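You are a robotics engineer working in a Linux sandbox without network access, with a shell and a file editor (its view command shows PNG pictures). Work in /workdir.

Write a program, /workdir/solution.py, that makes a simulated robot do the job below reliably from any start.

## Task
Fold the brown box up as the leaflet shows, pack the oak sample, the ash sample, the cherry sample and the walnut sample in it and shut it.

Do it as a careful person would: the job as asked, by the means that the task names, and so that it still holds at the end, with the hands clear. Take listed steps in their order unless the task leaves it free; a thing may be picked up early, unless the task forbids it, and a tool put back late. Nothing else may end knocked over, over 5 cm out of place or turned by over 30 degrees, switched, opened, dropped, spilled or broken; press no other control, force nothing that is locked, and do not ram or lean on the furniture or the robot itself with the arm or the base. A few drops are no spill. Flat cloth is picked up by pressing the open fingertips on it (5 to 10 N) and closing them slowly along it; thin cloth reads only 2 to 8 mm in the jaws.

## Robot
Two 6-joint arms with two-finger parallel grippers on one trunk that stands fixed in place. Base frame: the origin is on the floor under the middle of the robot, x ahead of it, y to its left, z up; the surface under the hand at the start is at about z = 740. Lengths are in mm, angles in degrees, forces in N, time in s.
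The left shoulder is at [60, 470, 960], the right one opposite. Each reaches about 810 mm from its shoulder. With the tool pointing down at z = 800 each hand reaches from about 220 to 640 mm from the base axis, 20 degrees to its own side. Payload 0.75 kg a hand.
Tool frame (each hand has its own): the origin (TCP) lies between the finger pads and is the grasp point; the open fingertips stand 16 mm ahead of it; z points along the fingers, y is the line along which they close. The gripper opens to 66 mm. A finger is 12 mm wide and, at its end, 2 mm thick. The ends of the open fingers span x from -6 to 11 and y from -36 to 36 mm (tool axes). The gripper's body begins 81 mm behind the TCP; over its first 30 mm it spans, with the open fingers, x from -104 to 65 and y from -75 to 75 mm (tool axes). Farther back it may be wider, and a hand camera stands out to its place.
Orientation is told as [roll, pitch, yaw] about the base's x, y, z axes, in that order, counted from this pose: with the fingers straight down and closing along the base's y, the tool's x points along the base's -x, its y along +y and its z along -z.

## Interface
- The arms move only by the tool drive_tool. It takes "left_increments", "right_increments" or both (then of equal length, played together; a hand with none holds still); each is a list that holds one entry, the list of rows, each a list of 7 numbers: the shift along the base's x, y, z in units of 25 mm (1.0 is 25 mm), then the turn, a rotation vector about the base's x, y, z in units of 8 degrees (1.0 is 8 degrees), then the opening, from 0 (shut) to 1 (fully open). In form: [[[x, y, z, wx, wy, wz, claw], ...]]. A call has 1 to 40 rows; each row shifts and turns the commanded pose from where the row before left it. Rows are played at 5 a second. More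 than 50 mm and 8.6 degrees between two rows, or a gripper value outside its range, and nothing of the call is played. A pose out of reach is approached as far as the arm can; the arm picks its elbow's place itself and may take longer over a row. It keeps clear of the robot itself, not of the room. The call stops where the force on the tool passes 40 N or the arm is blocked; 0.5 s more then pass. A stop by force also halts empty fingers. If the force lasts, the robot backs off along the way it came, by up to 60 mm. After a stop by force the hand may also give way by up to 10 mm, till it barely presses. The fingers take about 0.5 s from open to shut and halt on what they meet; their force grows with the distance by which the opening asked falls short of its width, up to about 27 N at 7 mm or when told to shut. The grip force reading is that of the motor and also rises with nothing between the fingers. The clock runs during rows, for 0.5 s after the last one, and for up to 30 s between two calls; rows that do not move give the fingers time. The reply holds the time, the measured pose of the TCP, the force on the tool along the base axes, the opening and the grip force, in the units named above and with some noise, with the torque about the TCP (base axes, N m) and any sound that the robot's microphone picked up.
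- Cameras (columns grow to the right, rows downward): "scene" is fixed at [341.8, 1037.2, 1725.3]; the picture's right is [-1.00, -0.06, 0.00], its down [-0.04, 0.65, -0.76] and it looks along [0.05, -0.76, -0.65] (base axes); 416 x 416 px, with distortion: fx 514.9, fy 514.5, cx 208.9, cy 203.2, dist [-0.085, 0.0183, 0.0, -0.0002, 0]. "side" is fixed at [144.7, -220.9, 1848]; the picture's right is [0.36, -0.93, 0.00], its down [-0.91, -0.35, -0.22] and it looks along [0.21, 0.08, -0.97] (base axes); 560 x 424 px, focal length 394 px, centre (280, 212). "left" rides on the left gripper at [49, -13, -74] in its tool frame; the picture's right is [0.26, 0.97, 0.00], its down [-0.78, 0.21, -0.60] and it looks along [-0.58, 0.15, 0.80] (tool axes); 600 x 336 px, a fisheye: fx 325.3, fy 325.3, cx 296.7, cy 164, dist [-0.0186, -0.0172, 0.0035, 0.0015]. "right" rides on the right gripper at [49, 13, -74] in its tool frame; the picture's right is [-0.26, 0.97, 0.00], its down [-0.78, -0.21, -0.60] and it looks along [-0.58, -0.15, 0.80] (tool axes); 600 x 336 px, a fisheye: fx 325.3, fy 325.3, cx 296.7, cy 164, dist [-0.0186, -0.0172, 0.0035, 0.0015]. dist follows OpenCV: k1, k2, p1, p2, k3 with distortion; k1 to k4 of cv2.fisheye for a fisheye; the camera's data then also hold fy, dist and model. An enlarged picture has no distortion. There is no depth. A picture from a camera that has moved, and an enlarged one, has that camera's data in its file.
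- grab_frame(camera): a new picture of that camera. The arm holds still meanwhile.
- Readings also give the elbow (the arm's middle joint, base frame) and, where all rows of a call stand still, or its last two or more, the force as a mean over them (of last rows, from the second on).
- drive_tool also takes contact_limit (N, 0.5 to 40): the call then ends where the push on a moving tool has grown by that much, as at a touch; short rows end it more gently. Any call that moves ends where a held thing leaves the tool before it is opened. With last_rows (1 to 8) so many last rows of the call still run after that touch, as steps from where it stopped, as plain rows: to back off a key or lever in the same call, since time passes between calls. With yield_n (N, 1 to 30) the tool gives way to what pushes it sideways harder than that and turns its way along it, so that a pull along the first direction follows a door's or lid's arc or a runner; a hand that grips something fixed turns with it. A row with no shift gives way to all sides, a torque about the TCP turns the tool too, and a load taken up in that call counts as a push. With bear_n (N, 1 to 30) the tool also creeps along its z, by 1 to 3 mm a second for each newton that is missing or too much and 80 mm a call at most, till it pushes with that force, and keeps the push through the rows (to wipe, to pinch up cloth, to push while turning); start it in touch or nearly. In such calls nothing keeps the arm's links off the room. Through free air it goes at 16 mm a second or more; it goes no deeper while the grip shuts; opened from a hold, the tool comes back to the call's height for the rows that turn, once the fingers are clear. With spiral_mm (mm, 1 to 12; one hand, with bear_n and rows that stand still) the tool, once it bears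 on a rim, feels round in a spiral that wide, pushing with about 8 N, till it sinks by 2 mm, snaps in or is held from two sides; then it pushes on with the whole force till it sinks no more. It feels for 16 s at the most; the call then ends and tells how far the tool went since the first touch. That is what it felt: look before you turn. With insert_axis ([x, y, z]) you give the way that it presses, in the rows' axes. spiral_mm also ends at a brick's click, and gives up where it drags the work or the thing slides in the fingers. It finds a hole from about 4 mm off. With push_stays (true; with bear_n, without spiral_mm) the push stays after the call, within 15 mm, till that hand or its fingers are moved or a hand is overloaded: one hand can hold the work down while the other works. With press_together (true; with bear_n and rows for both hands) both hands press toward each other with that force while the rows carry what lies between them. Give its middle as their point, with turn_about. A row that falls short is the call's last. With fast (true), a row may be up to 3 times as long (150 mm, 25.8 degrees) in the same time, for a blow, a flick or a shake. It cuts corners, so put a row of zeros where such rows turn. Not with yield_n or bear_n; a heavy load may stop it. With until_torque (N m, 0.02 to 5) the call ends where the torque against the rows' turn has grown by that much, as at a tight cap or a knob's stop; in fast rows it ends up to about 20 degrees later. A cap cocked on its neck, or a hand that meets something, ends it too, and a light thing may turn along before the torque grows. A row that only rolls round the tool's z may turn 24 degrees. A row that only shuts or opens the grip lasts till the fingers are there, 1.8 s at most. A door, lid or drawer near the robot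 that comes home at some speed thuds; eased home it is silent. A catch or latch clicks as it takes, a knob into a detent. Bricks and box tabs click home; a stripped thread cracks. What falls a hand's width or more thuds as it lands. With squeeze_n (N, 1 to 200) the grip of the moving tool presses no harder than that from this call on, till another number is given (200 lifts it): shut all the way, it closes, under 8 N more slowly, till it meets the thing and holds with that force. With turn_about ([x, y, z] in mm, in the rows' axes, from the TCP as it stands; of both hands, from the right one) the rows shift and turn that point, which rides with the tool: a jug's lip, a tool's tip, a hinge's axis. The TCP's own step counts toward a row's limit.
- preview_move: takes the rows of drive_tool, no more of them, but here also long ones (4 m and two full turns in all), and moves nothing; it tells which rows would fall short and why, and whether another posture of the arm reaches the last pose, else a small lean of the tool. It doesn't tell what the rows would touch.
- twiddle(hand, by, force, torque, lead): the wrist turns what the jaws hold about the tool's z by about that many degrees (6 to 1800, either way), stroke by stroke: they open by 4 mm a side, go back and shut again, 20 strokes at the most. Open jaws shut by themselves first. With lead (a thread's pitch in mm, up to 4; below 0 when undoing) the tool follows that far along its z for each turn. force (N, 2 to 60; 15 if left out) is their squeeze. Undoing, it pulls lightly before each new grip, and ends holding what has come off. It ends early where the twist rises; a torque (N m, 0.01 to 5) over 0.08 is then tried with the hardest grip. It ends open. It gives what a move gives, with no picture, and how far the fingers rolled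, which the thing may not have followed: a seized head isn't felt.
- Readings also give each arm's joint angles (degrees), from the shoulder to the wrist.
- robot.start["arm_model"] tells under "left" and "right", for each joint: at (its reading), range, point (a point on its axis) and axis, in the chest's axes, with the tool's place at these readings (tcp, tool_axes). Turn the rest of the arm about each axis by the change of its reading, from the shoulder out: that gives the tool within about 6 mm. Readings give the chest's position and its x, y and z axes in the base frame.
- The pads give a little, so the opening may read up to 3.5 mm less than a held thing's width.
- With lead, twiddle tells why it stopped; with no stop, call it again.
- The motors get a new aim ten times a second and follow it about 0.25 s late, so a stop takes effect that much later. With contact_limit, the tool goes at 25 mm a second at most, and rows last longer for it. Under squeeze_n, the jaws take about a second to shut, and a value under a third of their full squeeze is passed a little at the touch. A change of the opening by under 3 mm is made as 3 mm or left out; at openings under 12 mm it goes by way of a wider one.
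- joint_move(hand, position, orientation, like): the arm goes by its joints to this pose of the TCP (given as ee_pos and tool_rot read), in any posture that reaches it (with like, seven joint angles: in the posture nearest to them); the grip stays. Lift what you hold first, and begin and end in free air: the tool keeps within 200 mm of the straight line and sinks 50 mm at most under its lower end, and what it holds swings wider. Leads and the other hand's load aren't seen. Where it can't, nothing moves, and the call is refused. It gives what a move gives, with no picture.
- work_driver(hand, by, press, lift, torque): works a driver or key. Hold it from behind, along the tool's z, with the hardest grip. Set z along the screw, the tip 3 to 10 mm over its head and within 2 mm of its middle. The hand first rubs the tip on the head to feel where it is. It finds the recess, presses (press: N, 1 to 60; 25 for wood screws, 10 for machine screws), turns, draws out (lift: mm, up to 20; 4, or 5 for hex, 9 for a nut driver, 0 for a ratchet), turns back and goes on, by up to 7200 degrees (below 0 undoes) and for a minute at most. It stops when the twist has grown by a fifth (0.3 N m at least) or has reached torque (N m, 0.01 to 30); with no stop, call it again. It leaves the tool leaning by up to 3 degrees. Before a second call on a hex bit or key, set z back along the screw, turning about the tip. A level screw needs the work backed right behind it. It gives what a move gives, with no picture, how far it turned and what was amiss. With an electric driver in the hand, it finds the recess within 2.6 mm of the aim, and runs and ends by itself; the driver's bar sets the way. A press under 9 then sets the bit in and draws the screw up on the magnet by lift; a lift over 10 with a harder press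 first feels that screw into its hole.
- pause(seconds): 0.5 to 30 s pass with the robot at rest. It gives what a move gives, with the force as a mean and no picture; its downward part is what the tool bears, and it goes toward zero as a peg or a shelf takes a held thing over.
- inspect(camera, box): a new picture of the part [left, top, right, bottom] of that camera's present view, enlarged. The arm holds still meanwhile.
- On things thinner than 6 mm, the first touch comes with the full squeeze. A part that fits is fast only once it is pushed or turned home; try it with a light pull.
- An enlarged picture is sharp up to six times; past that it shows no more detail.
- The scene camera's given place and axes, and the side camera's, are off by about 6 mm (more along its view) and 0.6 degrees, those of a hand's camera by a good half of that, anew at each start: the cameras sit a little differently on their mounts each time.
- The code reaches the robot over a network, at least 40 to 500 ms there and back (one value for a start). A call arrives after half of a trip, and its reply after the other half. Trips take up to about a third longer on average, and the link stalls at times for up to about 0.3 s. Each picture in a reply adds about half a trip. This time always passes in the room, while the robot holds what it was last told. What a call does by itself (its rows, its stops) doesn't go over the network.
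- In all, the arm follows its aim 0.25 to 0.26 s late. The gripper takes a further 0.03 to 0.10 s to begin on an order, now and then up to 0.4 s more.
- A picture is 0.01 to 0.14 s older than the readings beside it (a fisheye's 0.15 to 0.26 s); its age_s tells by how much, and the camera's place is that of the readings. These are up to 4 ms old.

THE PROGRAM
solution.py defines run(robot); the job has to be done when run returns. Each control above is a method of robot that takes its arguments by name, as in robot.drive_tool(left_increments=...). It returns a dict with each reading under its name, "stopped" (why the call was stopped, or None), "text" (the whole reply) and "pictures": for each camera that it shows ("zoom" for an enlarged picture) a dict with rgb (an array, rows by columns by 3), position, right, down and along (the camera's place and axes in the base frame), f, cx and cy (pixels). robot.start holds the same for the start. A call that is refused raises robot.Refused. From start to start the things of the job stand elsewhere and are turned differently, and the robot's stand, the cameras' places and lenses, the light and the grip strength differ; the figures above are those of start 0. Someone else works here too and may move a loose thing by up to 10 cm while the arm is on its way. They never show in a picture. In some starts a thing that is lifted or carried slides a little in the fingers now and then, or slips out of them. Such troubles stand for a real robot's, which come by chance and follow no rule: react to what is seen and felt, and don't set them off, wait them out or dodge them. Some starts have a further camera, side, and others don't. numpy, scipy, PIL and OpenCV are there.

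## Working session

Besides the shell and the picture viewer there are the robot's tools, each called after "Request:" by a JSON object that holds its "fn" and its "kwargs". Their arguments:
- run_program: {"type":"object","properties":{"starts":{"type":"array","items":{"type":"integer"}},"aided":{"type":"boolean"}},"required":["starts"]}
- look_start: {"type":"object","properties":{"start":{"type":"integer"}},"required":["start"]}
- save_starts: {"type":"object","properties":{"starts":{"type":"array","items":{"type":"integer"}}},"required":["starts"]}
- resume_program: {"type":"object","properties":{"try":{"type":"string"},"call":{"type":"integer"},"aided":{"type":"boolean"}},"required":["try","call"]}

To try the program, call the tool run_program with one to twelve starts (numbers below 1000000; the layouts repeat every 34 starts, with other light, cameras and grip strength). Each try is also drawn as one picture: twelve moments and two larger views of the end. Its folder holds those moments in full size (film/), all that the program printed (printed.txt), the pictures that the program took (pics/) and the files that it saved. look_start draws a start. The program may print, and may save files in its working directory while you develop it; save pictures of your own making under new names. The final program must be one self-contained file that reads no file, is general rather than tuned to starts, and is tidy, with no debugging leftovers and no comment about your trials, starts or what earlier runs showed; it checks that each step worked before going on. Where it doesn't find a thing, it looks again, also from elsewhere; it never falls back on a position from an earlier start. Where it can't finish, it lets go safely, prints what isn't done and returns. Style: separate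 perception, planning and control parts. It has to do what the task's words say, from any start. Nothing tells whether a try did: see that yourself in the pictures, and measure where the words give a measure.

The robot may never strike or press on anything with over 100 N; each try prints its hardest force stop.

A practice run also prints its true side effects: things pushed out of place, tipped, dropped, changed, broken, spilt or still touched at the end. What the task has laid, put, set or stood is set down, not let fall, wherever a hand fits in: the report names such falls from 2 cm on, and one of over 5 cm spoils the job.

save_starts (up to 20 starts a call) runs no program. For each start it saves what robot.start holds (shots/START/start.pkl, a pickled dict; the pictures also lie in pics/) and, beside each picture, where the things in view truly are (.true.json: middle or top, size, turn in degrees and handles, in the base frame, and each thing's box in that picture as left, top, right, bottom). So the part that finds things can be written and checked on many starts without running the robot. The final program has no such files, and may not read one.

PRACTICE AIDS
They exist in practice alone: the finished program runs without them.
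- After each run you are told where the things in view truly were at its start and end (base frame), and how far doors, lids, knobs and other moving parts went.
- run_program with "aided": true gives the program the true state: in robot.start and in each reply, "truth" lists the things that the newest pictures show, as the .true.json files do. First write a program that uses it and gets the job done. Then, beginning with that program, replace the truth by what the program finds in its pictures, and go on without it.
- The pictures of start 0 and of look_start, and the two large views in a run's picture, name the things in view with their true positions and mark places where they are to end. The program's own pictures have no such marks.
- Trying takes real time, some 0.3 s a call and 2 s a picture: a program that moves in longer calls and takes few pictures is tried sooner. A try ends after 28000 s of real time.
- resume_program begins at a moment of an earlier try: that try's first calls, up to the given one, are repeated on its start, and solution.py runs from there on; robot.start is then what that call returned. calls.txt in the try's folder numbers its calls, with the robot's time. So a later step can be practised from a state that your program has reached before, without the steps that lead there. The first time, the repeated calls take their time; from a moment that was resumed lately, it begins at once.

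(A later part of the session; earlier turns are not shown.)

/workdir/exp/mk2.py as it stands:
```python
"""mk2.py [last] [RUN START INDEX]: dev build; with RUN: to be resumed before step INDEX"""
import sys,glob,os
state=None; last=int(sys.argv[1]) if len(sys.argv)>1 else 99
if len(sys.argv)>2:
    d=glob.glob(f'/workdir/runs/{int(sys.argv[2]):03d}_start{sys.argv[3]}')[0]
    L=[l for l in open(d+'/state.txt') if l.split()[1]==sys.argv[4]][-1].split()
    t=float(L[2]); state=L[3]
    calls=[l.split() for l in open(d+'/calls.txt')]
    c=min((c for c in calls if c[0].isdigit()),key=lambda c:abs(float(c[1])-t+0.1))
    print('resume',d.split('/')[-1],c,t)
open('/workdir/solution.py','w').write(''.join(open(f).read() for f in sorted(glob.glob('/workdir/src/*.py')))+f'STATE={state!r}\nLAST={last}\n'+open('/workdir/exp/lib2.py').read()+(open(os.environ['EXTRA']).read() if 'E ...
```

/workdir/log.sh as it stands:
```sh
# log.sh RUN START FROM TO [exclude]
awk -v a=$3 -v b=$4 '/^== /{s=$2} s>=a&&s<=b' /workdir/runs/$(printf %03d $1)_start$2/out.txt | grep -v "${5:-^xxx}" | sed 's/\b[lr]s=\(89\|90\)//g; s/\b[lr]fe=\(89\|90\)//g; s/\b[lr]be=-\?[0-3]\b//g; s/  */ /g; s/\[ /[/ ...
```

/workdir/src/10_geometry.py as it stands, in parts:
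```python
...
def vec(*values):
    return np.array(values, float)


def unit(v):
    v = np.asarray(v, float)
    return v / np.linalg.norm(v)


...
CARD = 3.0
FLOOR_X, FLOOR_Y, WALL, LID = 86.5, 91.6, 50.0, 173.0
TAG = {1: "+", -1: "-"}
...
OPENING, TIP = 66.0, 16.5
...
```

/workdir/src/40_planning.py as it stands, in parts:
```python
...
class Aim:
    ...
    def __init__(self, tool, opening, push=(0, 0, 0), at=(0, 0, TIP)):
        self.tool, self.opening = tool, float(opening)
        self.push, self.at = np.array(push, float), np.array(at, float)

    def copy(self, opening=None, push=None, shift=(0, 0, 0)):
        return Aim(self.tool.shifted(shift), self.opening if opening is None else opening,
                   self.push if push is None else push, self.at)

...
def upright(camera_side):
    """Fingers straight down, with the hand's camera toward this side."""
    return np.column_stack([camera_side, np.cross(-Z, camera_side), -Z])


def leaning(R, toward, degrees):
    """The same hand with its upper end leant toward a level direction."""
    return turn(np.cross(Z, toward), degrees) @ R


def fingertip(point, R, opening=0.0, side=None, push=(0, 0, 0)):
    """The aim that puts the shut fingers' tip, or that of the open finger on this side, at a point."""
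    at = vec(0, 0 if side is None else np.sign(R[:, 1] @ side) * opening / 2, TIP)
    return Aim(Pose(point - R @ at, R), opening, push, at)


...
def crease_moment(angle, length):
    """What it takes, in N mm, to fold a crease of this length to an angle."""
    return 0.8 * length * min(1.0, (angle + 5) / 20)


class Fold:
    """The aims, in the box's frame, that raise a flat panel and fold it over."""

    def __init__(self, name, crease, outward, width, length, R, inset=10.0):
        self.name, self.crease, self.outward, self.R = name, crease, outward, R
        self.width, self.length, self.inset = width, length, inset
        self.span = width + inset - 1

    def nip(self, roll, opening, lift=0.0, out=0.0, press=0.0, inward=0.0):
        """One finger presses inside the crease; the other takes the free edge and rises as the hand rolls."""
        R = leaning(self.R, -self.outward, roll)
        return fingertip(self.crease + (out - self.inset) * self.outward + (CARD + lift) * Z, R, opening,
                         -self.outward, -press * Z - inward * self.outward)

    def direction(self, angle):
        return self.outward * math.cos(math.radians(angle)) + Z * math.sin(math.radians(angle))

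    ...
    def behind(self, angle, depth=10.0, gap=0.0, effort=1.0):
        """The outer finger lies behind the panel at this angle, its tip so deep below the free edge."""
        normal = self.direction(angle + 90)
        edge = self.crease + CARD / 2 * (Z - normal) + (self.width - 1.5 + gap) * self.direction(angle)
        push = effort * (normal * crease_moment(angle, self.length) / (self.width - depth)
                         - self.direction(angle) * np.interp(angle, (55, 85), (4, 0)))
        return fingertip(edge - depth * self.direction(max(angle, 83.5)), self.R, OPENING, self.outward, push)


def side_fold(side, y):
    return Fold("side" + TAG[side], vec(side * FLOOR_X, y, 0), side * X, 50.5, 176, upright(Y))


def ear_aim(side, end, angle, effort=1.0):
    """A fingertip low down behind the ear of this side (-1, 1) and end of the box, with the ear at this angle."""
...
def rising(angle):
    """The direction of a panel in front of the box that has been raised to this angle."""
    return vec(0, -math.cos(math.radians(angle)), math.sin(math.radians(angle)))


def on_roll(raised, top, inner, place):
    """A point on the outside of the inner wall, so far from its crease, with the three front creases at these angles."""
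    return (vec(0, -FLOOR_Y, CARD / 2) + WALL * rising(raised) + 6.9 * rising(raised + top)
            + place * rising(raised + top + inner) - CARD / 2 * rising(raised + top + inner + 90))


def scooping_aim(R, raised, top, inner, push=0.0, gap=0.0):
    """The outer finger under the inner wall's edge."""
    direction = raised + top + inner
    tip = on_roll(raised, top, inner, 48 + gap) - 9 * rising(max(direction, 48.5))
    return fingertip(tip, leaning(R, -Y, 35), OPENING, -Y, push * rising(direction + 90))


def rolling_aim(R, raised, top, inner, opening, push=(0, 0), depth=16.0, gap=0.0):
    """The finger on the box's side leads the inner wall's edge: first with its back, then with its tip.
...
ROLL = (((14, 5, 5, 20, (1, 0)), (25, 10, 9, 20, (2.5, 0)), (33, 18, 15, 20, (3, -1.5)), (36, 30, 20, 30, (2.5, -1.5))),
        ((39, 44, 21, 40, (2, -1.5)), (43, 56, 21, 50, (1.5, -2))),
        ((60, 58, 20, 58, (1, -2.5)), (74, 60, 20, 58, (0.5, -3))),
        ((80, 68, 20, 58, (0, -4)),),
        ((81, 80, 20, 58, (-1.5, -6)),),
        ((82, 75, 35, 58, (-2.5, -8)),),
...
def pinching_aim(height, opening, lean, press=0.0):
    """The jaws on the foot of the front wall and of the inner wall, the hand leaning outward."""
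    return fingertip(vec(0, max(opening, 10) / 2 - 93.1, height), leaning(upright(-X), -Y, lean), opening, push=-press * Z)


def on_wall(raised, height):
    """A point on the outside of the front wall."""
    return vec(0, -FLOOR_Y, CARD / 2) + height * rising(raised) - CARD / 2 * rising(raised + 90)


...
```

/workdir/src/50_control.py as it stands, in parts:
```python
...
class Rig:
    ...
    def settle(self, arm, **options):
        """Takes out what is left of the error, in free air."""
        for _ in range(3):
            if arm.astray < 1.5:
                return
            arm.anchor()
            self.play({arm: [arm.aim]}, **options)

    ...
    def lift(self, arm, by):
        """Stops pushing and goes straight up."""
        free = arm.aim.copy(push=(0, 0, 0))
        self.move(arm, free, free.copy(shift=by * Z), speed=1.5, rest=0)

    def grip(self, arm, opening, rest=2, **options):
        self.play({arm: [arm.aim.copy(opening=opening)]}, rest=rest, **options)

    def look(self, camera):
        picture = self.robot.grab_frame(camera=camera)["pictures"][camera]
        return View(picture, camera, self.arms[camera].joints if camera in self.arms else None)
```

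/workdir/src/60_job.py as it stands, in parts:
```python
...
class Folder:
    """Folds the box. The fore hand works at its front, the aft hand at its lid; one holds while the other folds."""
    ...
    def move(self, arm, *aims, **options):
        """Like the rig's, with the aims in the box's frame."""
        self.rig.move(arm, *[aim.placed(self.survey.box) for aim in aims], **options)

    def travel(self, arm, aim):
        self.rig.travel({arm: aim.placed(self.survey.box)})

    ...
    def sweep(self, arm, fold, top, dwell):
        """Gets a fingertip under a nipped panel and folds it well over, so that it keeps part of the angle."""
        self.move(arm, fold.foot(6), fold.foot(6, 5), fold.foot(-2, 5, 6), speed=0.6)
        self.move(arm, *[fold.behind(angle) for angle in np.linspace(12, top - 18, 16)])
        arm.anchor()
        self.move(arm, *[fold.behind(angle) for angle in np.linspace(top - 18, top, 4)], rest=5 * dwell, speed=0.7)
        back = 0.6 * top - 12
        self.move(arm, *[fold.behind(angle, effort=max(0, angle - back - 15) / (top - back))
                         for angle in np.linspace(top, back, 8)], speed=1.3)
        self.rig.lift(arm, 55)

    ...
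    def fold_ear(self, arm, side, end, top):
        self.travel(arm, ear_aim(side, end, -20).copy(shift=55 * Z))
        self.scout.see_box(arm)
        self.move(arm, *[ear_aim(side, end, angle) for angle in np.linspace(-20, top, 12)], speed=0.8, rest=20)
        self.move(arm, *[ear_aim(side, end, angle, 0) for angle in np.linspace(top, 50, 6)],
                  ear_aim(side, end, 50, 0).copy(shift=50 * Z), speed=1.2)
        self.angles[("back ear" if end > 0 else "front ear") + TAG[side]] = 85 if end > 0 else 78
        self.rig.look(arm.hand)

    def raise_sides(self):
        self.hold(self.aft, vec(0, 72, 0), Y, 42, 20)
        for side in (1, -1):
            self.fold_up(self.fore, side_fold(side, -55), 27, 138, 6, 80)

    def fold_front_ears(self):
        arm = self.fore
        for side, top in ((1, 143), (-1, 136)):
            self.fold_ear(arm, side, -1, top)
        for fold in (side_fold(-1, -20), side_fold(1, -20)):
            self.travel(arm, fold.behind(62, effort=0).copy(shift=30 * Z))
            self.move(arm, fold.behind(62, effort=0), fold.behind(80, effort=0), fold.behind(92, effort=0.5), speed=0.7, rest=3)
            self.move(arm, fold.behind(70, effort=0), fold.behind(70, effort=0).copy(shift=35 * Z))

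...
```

```bash
cd /workdir && python3 - <<'E'
p='src/40_planning.py'; s=open(p).read()
s=s.replace('''    def __init__(self, name, crease, outward, width, length, R, inset=10.0):
        self.name, self.crease, self.outward, self.R = name, crease, outward, R
        self.width, self.length, self.inset = width, length, inset
''','''    def __init__(self, name, crease, outward, width, length, R, inset=10.0, stiff_from=180.0):
        self.name, self.crease, self.outward, self.R = name, crease, outward, R
        self.width, self.length, self.inset, self.stiff_from = width, length, inset, stiff_from
''')
s=s.replace('''        push = effort * (normal * crease_moment(angle, self.length) / (self.width - depth)
                         - self.direction(angle) * np.interp(angle, (55, 85), (4, 0)))
''','''        moment = crease_moment(angle, self.length) * (1 + max(0.0, angle - self.stiff_from) / 4)
        push = effort * (normal * moment / (self.width - depth) - self.direction(angle) * np.interp(angle, (55, 85), (4, 0)))
''')
s=s.replace('''    return Fold("side" + TAG[side], vec(side * FLOOR_X, y, 0), side * X, 50.5, 176, upright(Y))''','''    """Far over, a side gets stiff, as its ears come to bear on the flat walls."""
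    return Fold("side" + TAG[side], vec(side * FLOOR_X, y, 0), side * X, 50.5, 176, upright(Y), stiff_from=134)''')
open(p,'w').write(s)
p='src/60_job.py'; s=open(p).read()
s=s.replace("np.linspace(top - 18, top, 4)], rest=5 * dwell, speed=0.7)","np.linspace(top - 18, top, 7)], rest=5 * dwell, speed=0.5)")
s=s.replace("side_fold(side, -55), 27, 138, 6, 80)","side_fold(side, -55), 27, 146, 6, 86)\n            self.angles.update({end + TAG[side]: -12 for end in (\"front ear\", \"back ear\")})")
s=s.replace("ear_aim(side, end, -20).copy","ear_aim(side, end, -38).copy").replace("np.linspace(-20, top, 12)","np.linspace(-38, top, 13)")
s=s.replace('''            self.travel(arm, fold.behind(62, effort=0).copy(shift=30 * Z))
            self.move(arm, fold.behind(62, effort=0), fold.behind(80, effort=0), fold.behind(92, effort=0.5), speed=0.7, rest=3)
''','''            self.travel(arm, fold.behind(66, effort=0).copy(shift=30 * Z))
            self.move(arm, fold.behind(66, effort=0), fold.behind(80, effort=0), fold.behind(93, effort=0.5), speed=0.7, rest=3)
''')
open(p,'w').write(s)
E
cat > exp/x1.py <<'E'

def curling_aim(R, raised, top, inner, place, force=0.0, gap=0.0):
    """The tip of the finger on the box's side bears on the inner wall, so far from its crease, pushing toward the front wall's crease."""
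    tip = on_roll(raised, top, inner, place) - gap * rising(raised + top + inner + 90)
    return fingertip(tip, R, 50, Y, force * unit(vec(0, -FLOOR_Y, CARD / 2) + 8 * rising(raised + 90) - tip))

def straddling_aim(R, raised, lean=42, depth=10.0, gap=0.0, push=2.5):
    tip = on_wall(raised, WALL + 1) - depth * rising(max(raised, 96.5 - lean)) - gap * Y
    return fingertip(tip, leaning(R, -Y, lean), OPENING, -Y, push * rising(raised + 90))

def folding_aim(R, top, inner, press=0.0, gap=0.0, place=39.0):
    """One fingertip on the upright front wall, the other on the inner wall"""
    tip = on_roll(90, top, inner, place) - gap * rising(180 + top + inner)
    other = on_wall(90, min(38.0, tip[2] - 3.5))
    span = tip - other
    return fingertip(other, leaning(R, -Y, math.degrees(math.atan2(span[2], span[1]))), np.linalg.norm(span), -Y, -press * Z)

def _roll(self):
        rig, arm, R = self.rig, self.fore, upright(-X)
        self.nip(arm, Fold("inner wall", vec(0, -148.5, 0), -Y, 48.1, 170, R, 12), 30)
        self.move(arm, *[fingertip(vec(0, y, z), leaning(R, -Y, 35), OPENING, -Y, push)
                         for y, z, push in ((-204, 6, 0 * Z), (-204, 0, -3 * Z), (-191, 0, 3 * (Y - Z)))], speed=0.6)
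        self.move(arm, *[scooping_aim(R, *way) for way in ((5, 9, 8, 1), (20, 12, 10, 1.5), (36, 13, 10, 1.5))], speed=0.6)
        self.move(arm, *[scooping_aim(R, *way) for way in ((22, 8, 6), (12, 4, 4), (10, 4, 4, 0, 22))])
        rig.lift(arm, 45)
        behind = rolling_aim(R, 14, 5, 5, 20, gap=12)
        self.move(arm, behind.copy(shift=45 * Z), behind, squeeze_n=200)
        rig.settle(arm)
        for stretch in ROLL[:2]:
            self.move(arm, *[rolling_aim(R, *way) for way in stretch], speed=0.5)
        self.move(arm, curling_aim(R, 38, 46, 23, 30, 4), curling_aim(R, 36, 40, 22, 16, 2), speed=0.5)
        for way in ((40,52,24,15,10),(42,66,26,15,14),(32,84,27,15,15),(22,102,28,15,16)):
            self.move(arm, curling_aim(R,*way), speed=0.4, rest=2)
        self.move(arm, curling_aim(R,*way), rest=20)
        self.move(arm, curling_aim(R,24,70,18,15,4), curling_aim(R,24,56,14,15,0,10), speed=0.6)
        rig.lift(arm,75)
        rig.look(arm.hand)
def _lock(self):
        rig, arm, R = self.rig, self.fore, upright(-X)
        first=straddling_aim(R,22,gap=14,push=0)
        self.move(arm, first.copy(shift=vec(0,-30,75)), first.copy(shift=vec(0,-15,15)), first)
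        rig.settle(arm)
        for angles in ((22,32,42),(52,62),(70,),(78,),(84,),(90,)):
            self.move(arm,*[straddling_aim(R,a) for a in angles],speed=0.5)
        for way in ((56,14,0,9,43),(60,15,1),(75,20,5),(72,36,7),(70,50,7),(70,65,6),(72,80,4),(74,95,3)):
            self.move(arm,folding_aim(R,*way),speed=0.5)
        self.move(arm,pinching_aim(16,10,8), pinching_aim(16, 0, 8), speed=0.35, rest=3)
        self.move(arm, pinching_aim(15, 0, 8, 15), pinching_aim(14, 0, -7, 19), speed=0.5, rest=4)
        self.move(arm, pinching_aim(14, 0, -7), pinching_aim(14, 18, -7), speed=0.7)
        rig.grip(arm, 35)
        rig.lift(arm, 60)
Folder.roll_front=_roll; Folder.lock_front=_lock
E
EXTRA=exp/x1.py python3 exp/mk2.py 6 53 4 3
```

```text
resume 053_start4 ['70', '114.0', 's', 'pause'] 114.0
```

Request:
{"fn": "resume_program", "kwargs": {"try": "053_start4", "call": 70, "aided": true}}

```text
start 4: the program ran to its end; ended at 386 s after 108 calls; force stops 0; side effects: sample box is still touched; picture: runs/055_start4/film.png
truly, at the start (base frame, mm): brown box middle [378.0, -18.0, 741.0], turned 8.0 degrees; oak sample middle [435.0, 376.0, 750.0], turned -59.0 degrees; brown box inside top [378.0, -17.0, 743.0], turned 8.0 degrees; ash sample middle [278.0, -448.0, 750.0], turned -92.0 degrees; cherry sample middle [536.0, 299.0, 750.0], turned 92.0 degrees; walnut sample middle [534.0, -368.0, 750.0], turned -165.0 degrees; brown box left front ear middle [284.0, -150.0, 741.0], turned to -0.0 degrees (shut 90.0, open 0.0); brown box front wall middle [394.0, -134.0, 741.0], turned to -0.0 degrees (shut 90.0, open 0.0); brown box wall top middle [398.0, -162.0, 741.0], turned to -0.0 degrees (shut 90.0, open 0.0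); brown box inner wall middle [402.0, -190.0, 741.0], turned to 0.0 degrees (shut 90.0, open 0.0); brown box left side middle [267.0, -34.0, 741.0], turned to 0.0 degrees (shut 90.0, open 0.0); brown box left back ear middle [251.0, 81.0, 741.0], turned to 0.0 degrees (shut 90.0, open 0.0); brown box back wall middle [362.0, 97.0, 741.0], turned to -0.0 degrees (shut 90.0, open 0.0); brown box right front ear middle [505.0, -119.0, 741.0], turned to -0.0 degrees (shut 90.0, open 0.0); brown box left lid wing middle [245.0, 197.0, 741.0], turned to 0.0 degrees (shut 90.0, open 0.0); brown box lid middle [346.0, 208.0, 741.0], turned to 0.0 degrees (shut 90.0, open 0.0)
truly, at the end (base frame, mm): brown box middle [397.0, -66.0, 741.0], turned 4.0 degrees; oak sample middle [455.0, 396.0, 750.0], turned -10.0 degrees; brown box inside top [396.0, -64.0, 743.0], turned 4.0 degrees; ash sample middle [278.0, -448.0, 750.0], turned -92.0 degrees; cherry sample middle [515.0, 481.0, 750.0], turned -179.0 degrees; walnut sample middle [534.0, -368.0, 750.0], turned -165.0 degrees; brown box wall top middle [402.0, -154.0, 792.0], turned to 81.2 degrees (shut 90.0, open 0.0); brown box back wall middle [389.0, 51.0, 742.0], turned to 0.3 degrees (shut 90.0, open 0.0); brown box inner wall middle [402.0, -150.0, 768.0], turned to 97.8 degrees (shut 90.0, open 0.0); brown box front wall middle [402.0, -157.0, 767.0], turned to 89.5 degrees (shut 90.0, open 0.0); brown box left front ear middle [344.0, -157.0, 767.0], turned to 89.6 degrees (shut 90.0, open 0.0); brown box right front ear middle [459.0, -150.0, 767.0], turned to 89.6 degrees (shut 90.0, open 0.0); brown box left back ear middle [298.0, 44.0, 766.0], turned to -10.1 degrees (shut 90.0, open 0.0); brown box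 right back ear middle [487.0, 54.0, 766.0], turned to -22.9 degrees (shut 90.0, open 0.0); brown box right side middle [483.0, -60.0, 767.0], turned to 89.7 degrees (shut 90.0, open 0.0); brown box left side middle [310.0, -71.0, 767.0], turned to 88.7 degrees (shut 90.0, open 0.0)
truly, parts that move: brown box left front ear turns from 90 (shut) to 0 (open) degrees: -0 at the start, -26.1 to 138.7 on the way, 89.6 at the end; brown box front wall turns from 90 (shut) to 0 (open) degrees: -0 at the start, -0.3 to 90.5 on the way, 89.5 at the end; brown box wall top turns from 90 (shut) to 0 (open) degrees: -0 at the start, -0 to 110.8 on the way, 81.2 at the end; brown box inner wall turns from 90 (shut) to 0 (open) degrees: 0 at the start, 0 to 107.1 on the way, 97.8 at the end; brown box left side turns from 90 (shut) to 0 (open) degrees: 0 at the start, 0 to 145.7 on the way, 88.7 at the end; brown box left back ear turns from 90 (shut) to 0 (open) degrees: 0 at the start, -26.1 to 0.1 on the way, -10.1 at the end; brown box back wall turns from 90 (shut) to 0 (open) degrees: -0 at the start, -0.4 to 0.7 on the way, 0.3 at the end; brown box right front ear turns from 90 (shut) to 0 (open) degrees: -0 at the start, -49.6 to 150 on the way, 89.6 at the end
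```

```bash
cd /workdir && ./log.sh 55 4 3 4 "nip\|see\|hold\|lift" | sed 's/ R\[.*w[0-9]* / /; s/B(.*//; s/<.*up//; s/fold_//g' | cut -c1-80;  ./log.sh 55 4 5 6 "nip\|see\|settle" | sed 's/ B(.*//; s/_roll//; s/_lock//; s/[lr]be=-\?[0-9]* *//g' | cut -c1-120
```

```text
== 3 raising the sides real 0 oak[455, 396, 750]-10/0 ash[278, -448, 750]-92/0 c
153 sweep rs=10 
156 sweep rs=120 
164 sweep rs=152 rfe=-50 rbe=-50 
166 sweep rs=88 rfe=-23 rbe=-23 
194 sweep ls=14 rbe=-23 rs=88 
197 sweep ls=125 rbe=-23 rs=88 rfe=-23 
205 sweep ls=146 lfe=-26 lbe=-26 rbe=-23 rs=88 rfe=-23 
207 sweep ls=85 lfe=-10 lbe=-10 rbe=-23 rs=88 
== 4 folding the front ears real 76 oak[455, 396, 750]-10/0 ash[278, -448, 750]-
217 ear<front_ears rfe=-23 lbe=-10 rbe=-23 rs=88 ls=85 
229 ear<front_ears rfe=150 rs=82 lbe=-10 rbe=-23 ls=85 
233 ear<front_ears rfe=87 lbe=-10 rbe=-23 ls=85 rs=82 lfe=-10 
237 ear<front_ears lfe=-10 lbe=-10 rbe=-23 ls=85 rs=82 
249 ear<front_ears lfe=139 ls=78 lbe=-10 rbe=-23 rfe=87 rs=82 
253 ear<front_ears lfe=80 lbe=-10 rbe=-23 rfe=87 rs=82 ls=78 
261 front_ears ls=78 lfe=80 lbe=-10 rbe=-23 rs=82 rfe=87 
264 front_ears ls=92 lfe=80 lbe=-10 rbe=-23 rs=82 rfe=87 
266 front_ears ls=85 lfe=80 lbe=-10 rbe=-23 rs=82 rfe=87 
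269 front_ears rs=82 rfe=87 lbe=-10 rbe=-23 ls=85 lfe=80 
272 front_ears rs=92 rfe=87 lbe=-10 rbe=-23 ls=85 lfe=80 
274 front_ears rs=88 rfe=87 lbe=-10 rbe=-23 ls=85 lfe=80 
== 5 rolling the front wall real 137 oak[455, 396, 750]-10/0 ash[278, -448, 750]-92/0 che[515, 481, 750]-179/0 wal[534, 
306  R[2 -201 2] e[2 -10 2] F[-11 -15 17] w66 iw=5 rfe=87 lfe=80 rs=88 ls=85
309  R[1 -157 69] e[1 1 1] F[1 -2 -5] w66 iw=15 wt=9 fw=35 rfe=87 lfe=80 rs=88 ls=85
312  R[1 -207 26] e[1 1 1] F[4 2 -3] w66 iw=8 wt=1 fw=14 rs=88 ls=85 rfe=87 lfe=80
313 lift< R[2 -207 72] e[2 2 1] F[-1 1 -3] w66 iw=8 wt=1 rs=88 ls=85 fw=14 rfe=87 lfe=80
316  R[0 -206 23] e[0 2 0] F[1 -1 1] w20 iw=8 wt=1 fw=14 rs=88 ls=85 lfe=80 rfe=87
321  R[-0 -147 72] e[-0 1 2] F[-5 -6 4] w30 iw=25 wt=26 fw=33 lfe=80 rfe=87 rs=88 ls=85
324  R[-0 -117 71] e[-0 -2 0] F[-3 -5 2] w50 iw=27 wt=54 fw=36 rfe=87 lfe=80 rs=88 ls=85
326  R[0 -131 55] e[0 2 2] F[2 -1 5] w50 iw=26 wt=68 fw=16 rfe=87 lfe=80 rs=88 ls=85
328  R[-9 -112 50] e[-9 12 -4] F[-1 -3 1] w50 iw=24 wt=90 fw=24 lfe=80 rfe=87 rs=88 ls=85
329  R[-10 -105 47] e[-10 13 -6] F[-1 -6 4] w50 iw=23 wt=100 fw=27 lfe=88 rfe=87 rs=88 ls=87
330  R[-10 -103 45] e[-10 17 1] F[1 -7 16] w49 iw=19 wt=106 fw=27 lfe=92 
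332  R[-9 -102 45] e[-9 19 10] F[-4 -13 28] w48 iw=15 wt=110 fw=26 lfe=92 rfe=92 
337  R[-9 -102 44] e[-9 20 10] F[-3 -14 24] w48 iw=15 wt=111 fw=26 lfe=101 rfe=101 
340  R[2 -148 46] e[2 1 2] F[4 3 -2] w50 iw=12 wt=68 fw=13 rfe=87 lfe=80 rs=88 ls=85
342 lift< R[0 -149 120] e[0 -0 0] F[-0 -0 -3] w50 iw=12 rs=88 ls=85 wt=64 fw=13 lfe=80 rfe=87
== 6 locking its tabs real 203 oak[455, 396, 750]-10/0 ash[278, -448, 750]-92/0 che[515, 481, 750]-179/0 wal[534, -368, 
348  R[1 -147 11] e[1 0 -0] F[-3 -2 2] w64 iw=12 wt=64 fw=13 rfe=87 lfe=80 rs=88 ls=85
350  R[2 -133 26] e[2 -8 -1] F[-5 -10 -0] w65 iw=12 wt=64 fw=32 rfe=87 lfe=80 rs=88 ls=85
352  R[3 -115 43] e[3 -3 6] F[-5 -9 5] w64 iw=12 wt=64 fw=60 rfe=87 lfe=84 rs=88 ls=82
353  R[2 -105 48] e[2 2 8] F[-3 -6 3] w64 iw=12 wt=64 fw=73 rfe=88 lfe=86 rs=88 ls=82
354  R[2 -98 50] e[2 3 9] F[-1 -5 4] w64 iw=12 wt=63 fw=81 rs=88 ls=82
355  R[3 -95 51] e[3 2 9] F[-4 -5 3] w64 iw=12 wt=62 fw=85 lfe=94 rs=88 ls=82
356  R[3 -90 51] e[3 3 8] F[-6 -9 8] w64 iw=12 wt=60 fw=90 lfe=101 rs=88 ls=82
357  R[3 -96 40] e[3 -3 0] F[1 -1 2] w60 iw=12 wt=60 fw=82 lfe=88 rs=88 ls=82
360  R[2 -96 41] e[2 -2 1] F[2 -0 -2] w54 iw=14 wt=67 fw=82 rs=88 ls=83
363  R[-0 -97 36] e[-0 -4 -3] F[-4 -4 4] w48 iw=18 wt=88 fw=82 
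365  R[-0 -96 38] e[-0 -3 -2] F[-3 -3 7] w45 iw=30 wt=86 fw=83 
366  R[0 -95 33] e[0 -2 -1] F[-2 -3 7] w42 iw=43 wt=81 fw=84 
368  R[-1 -92 23] e[-1 1 -3] F[1 2 4] w37 iw=39 wt=96 fw=88 
STOP stopped in row 3 (right hand): the held thing left the tool; the commanded pose is now the measured one []
372  R[-0 -91 15] e[-0 2 -3] F[4 5 -2] w28 iw=55 fw=89 wt=97 
373  R[-0 -88 14] e[-0 5 1] F[5 6 0] w21 iw=65 fw=89 wt=95 
375  R[-1 -81 17] e[-1 7 1] F[6 7 -1] w17 fw=89 iw=84 wt=82 
380  R[-1 -87 13] e[-1 1 -1] F[-0 -1 25] w9 iw=107 fw=90 wt=73 ls=88
382  R[0 -85 13] e[0 -1 -1] F[-4 -4 2] w19 iw=98 fw=90 wt=81 
383 grip< R[1 -85 14] e[1 -1 -0] F[-4 -3 2] w35 iw=98 fw=90 wt=81 
385 lift< R[-2 -85 71] e[-2 -1 -3] F[0 -0 -3] w35 wt=81 iw=98 fw=90 
END real 243 clock 385 wt=81 iw=98 fw=90 oak[455, 396, 750]-10/0 ash[278, -448, 750]-92/0 che[515, 481, 750]-179/0 wal[5
```

```bash
cd /workdir && ls && wc -l src/*.py exp/*.py
```

```text
dry.sh
exp
exp_bak_1400
last.sh
log.sh
pics
runs
shots
show.sh
show2.sh
solution.py
src
src_bak_1400
start0
sum.sh
    13 src/00_head.py
   182 src/10_geometry.py
   242 src/20_vision.py
    91 src/30_samples.py
   365 src/40_planning.py
   164 src/50_control.py
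   476 src/60_job.py
    29 exp/dev.py
    59 exp/dry.py
    65 exp/dry2.py
    40 exp/e1.py
    22 exp/e10.py
    25 exp/e11.py
    10 exp/e12.py
    29 exp/e13.py
    12 exp/e14.py
    18 exp/e15.py
     8 exp/e16.py
     4 exp/e17.py
     3 exp/e18.py
    13 exp/e19.py
    20 exp/e2.py
     4 exp/e20.py
     3 exp/e20d.py
     7 exp/e21.py
    17 exp/e3.py
    20 exp/e4.py
    14 exp/e5.py
    22 exp/e6.py
    28 exp/e7.py
    24 exp/e8.py
    34 exp/e9.py
     7 exp/fric.py
   130 exp/lib0.py
    55 exp/lib1.py
    80 exp/lib2.py
    10 exp/mk.py
    11 exp/mk2.py
    13 exp/mont.py
    28 exp/pnp.py
   140 exp/steps.py
    15 exp/t.py
    52 exp/x1.py
  2604 total
```

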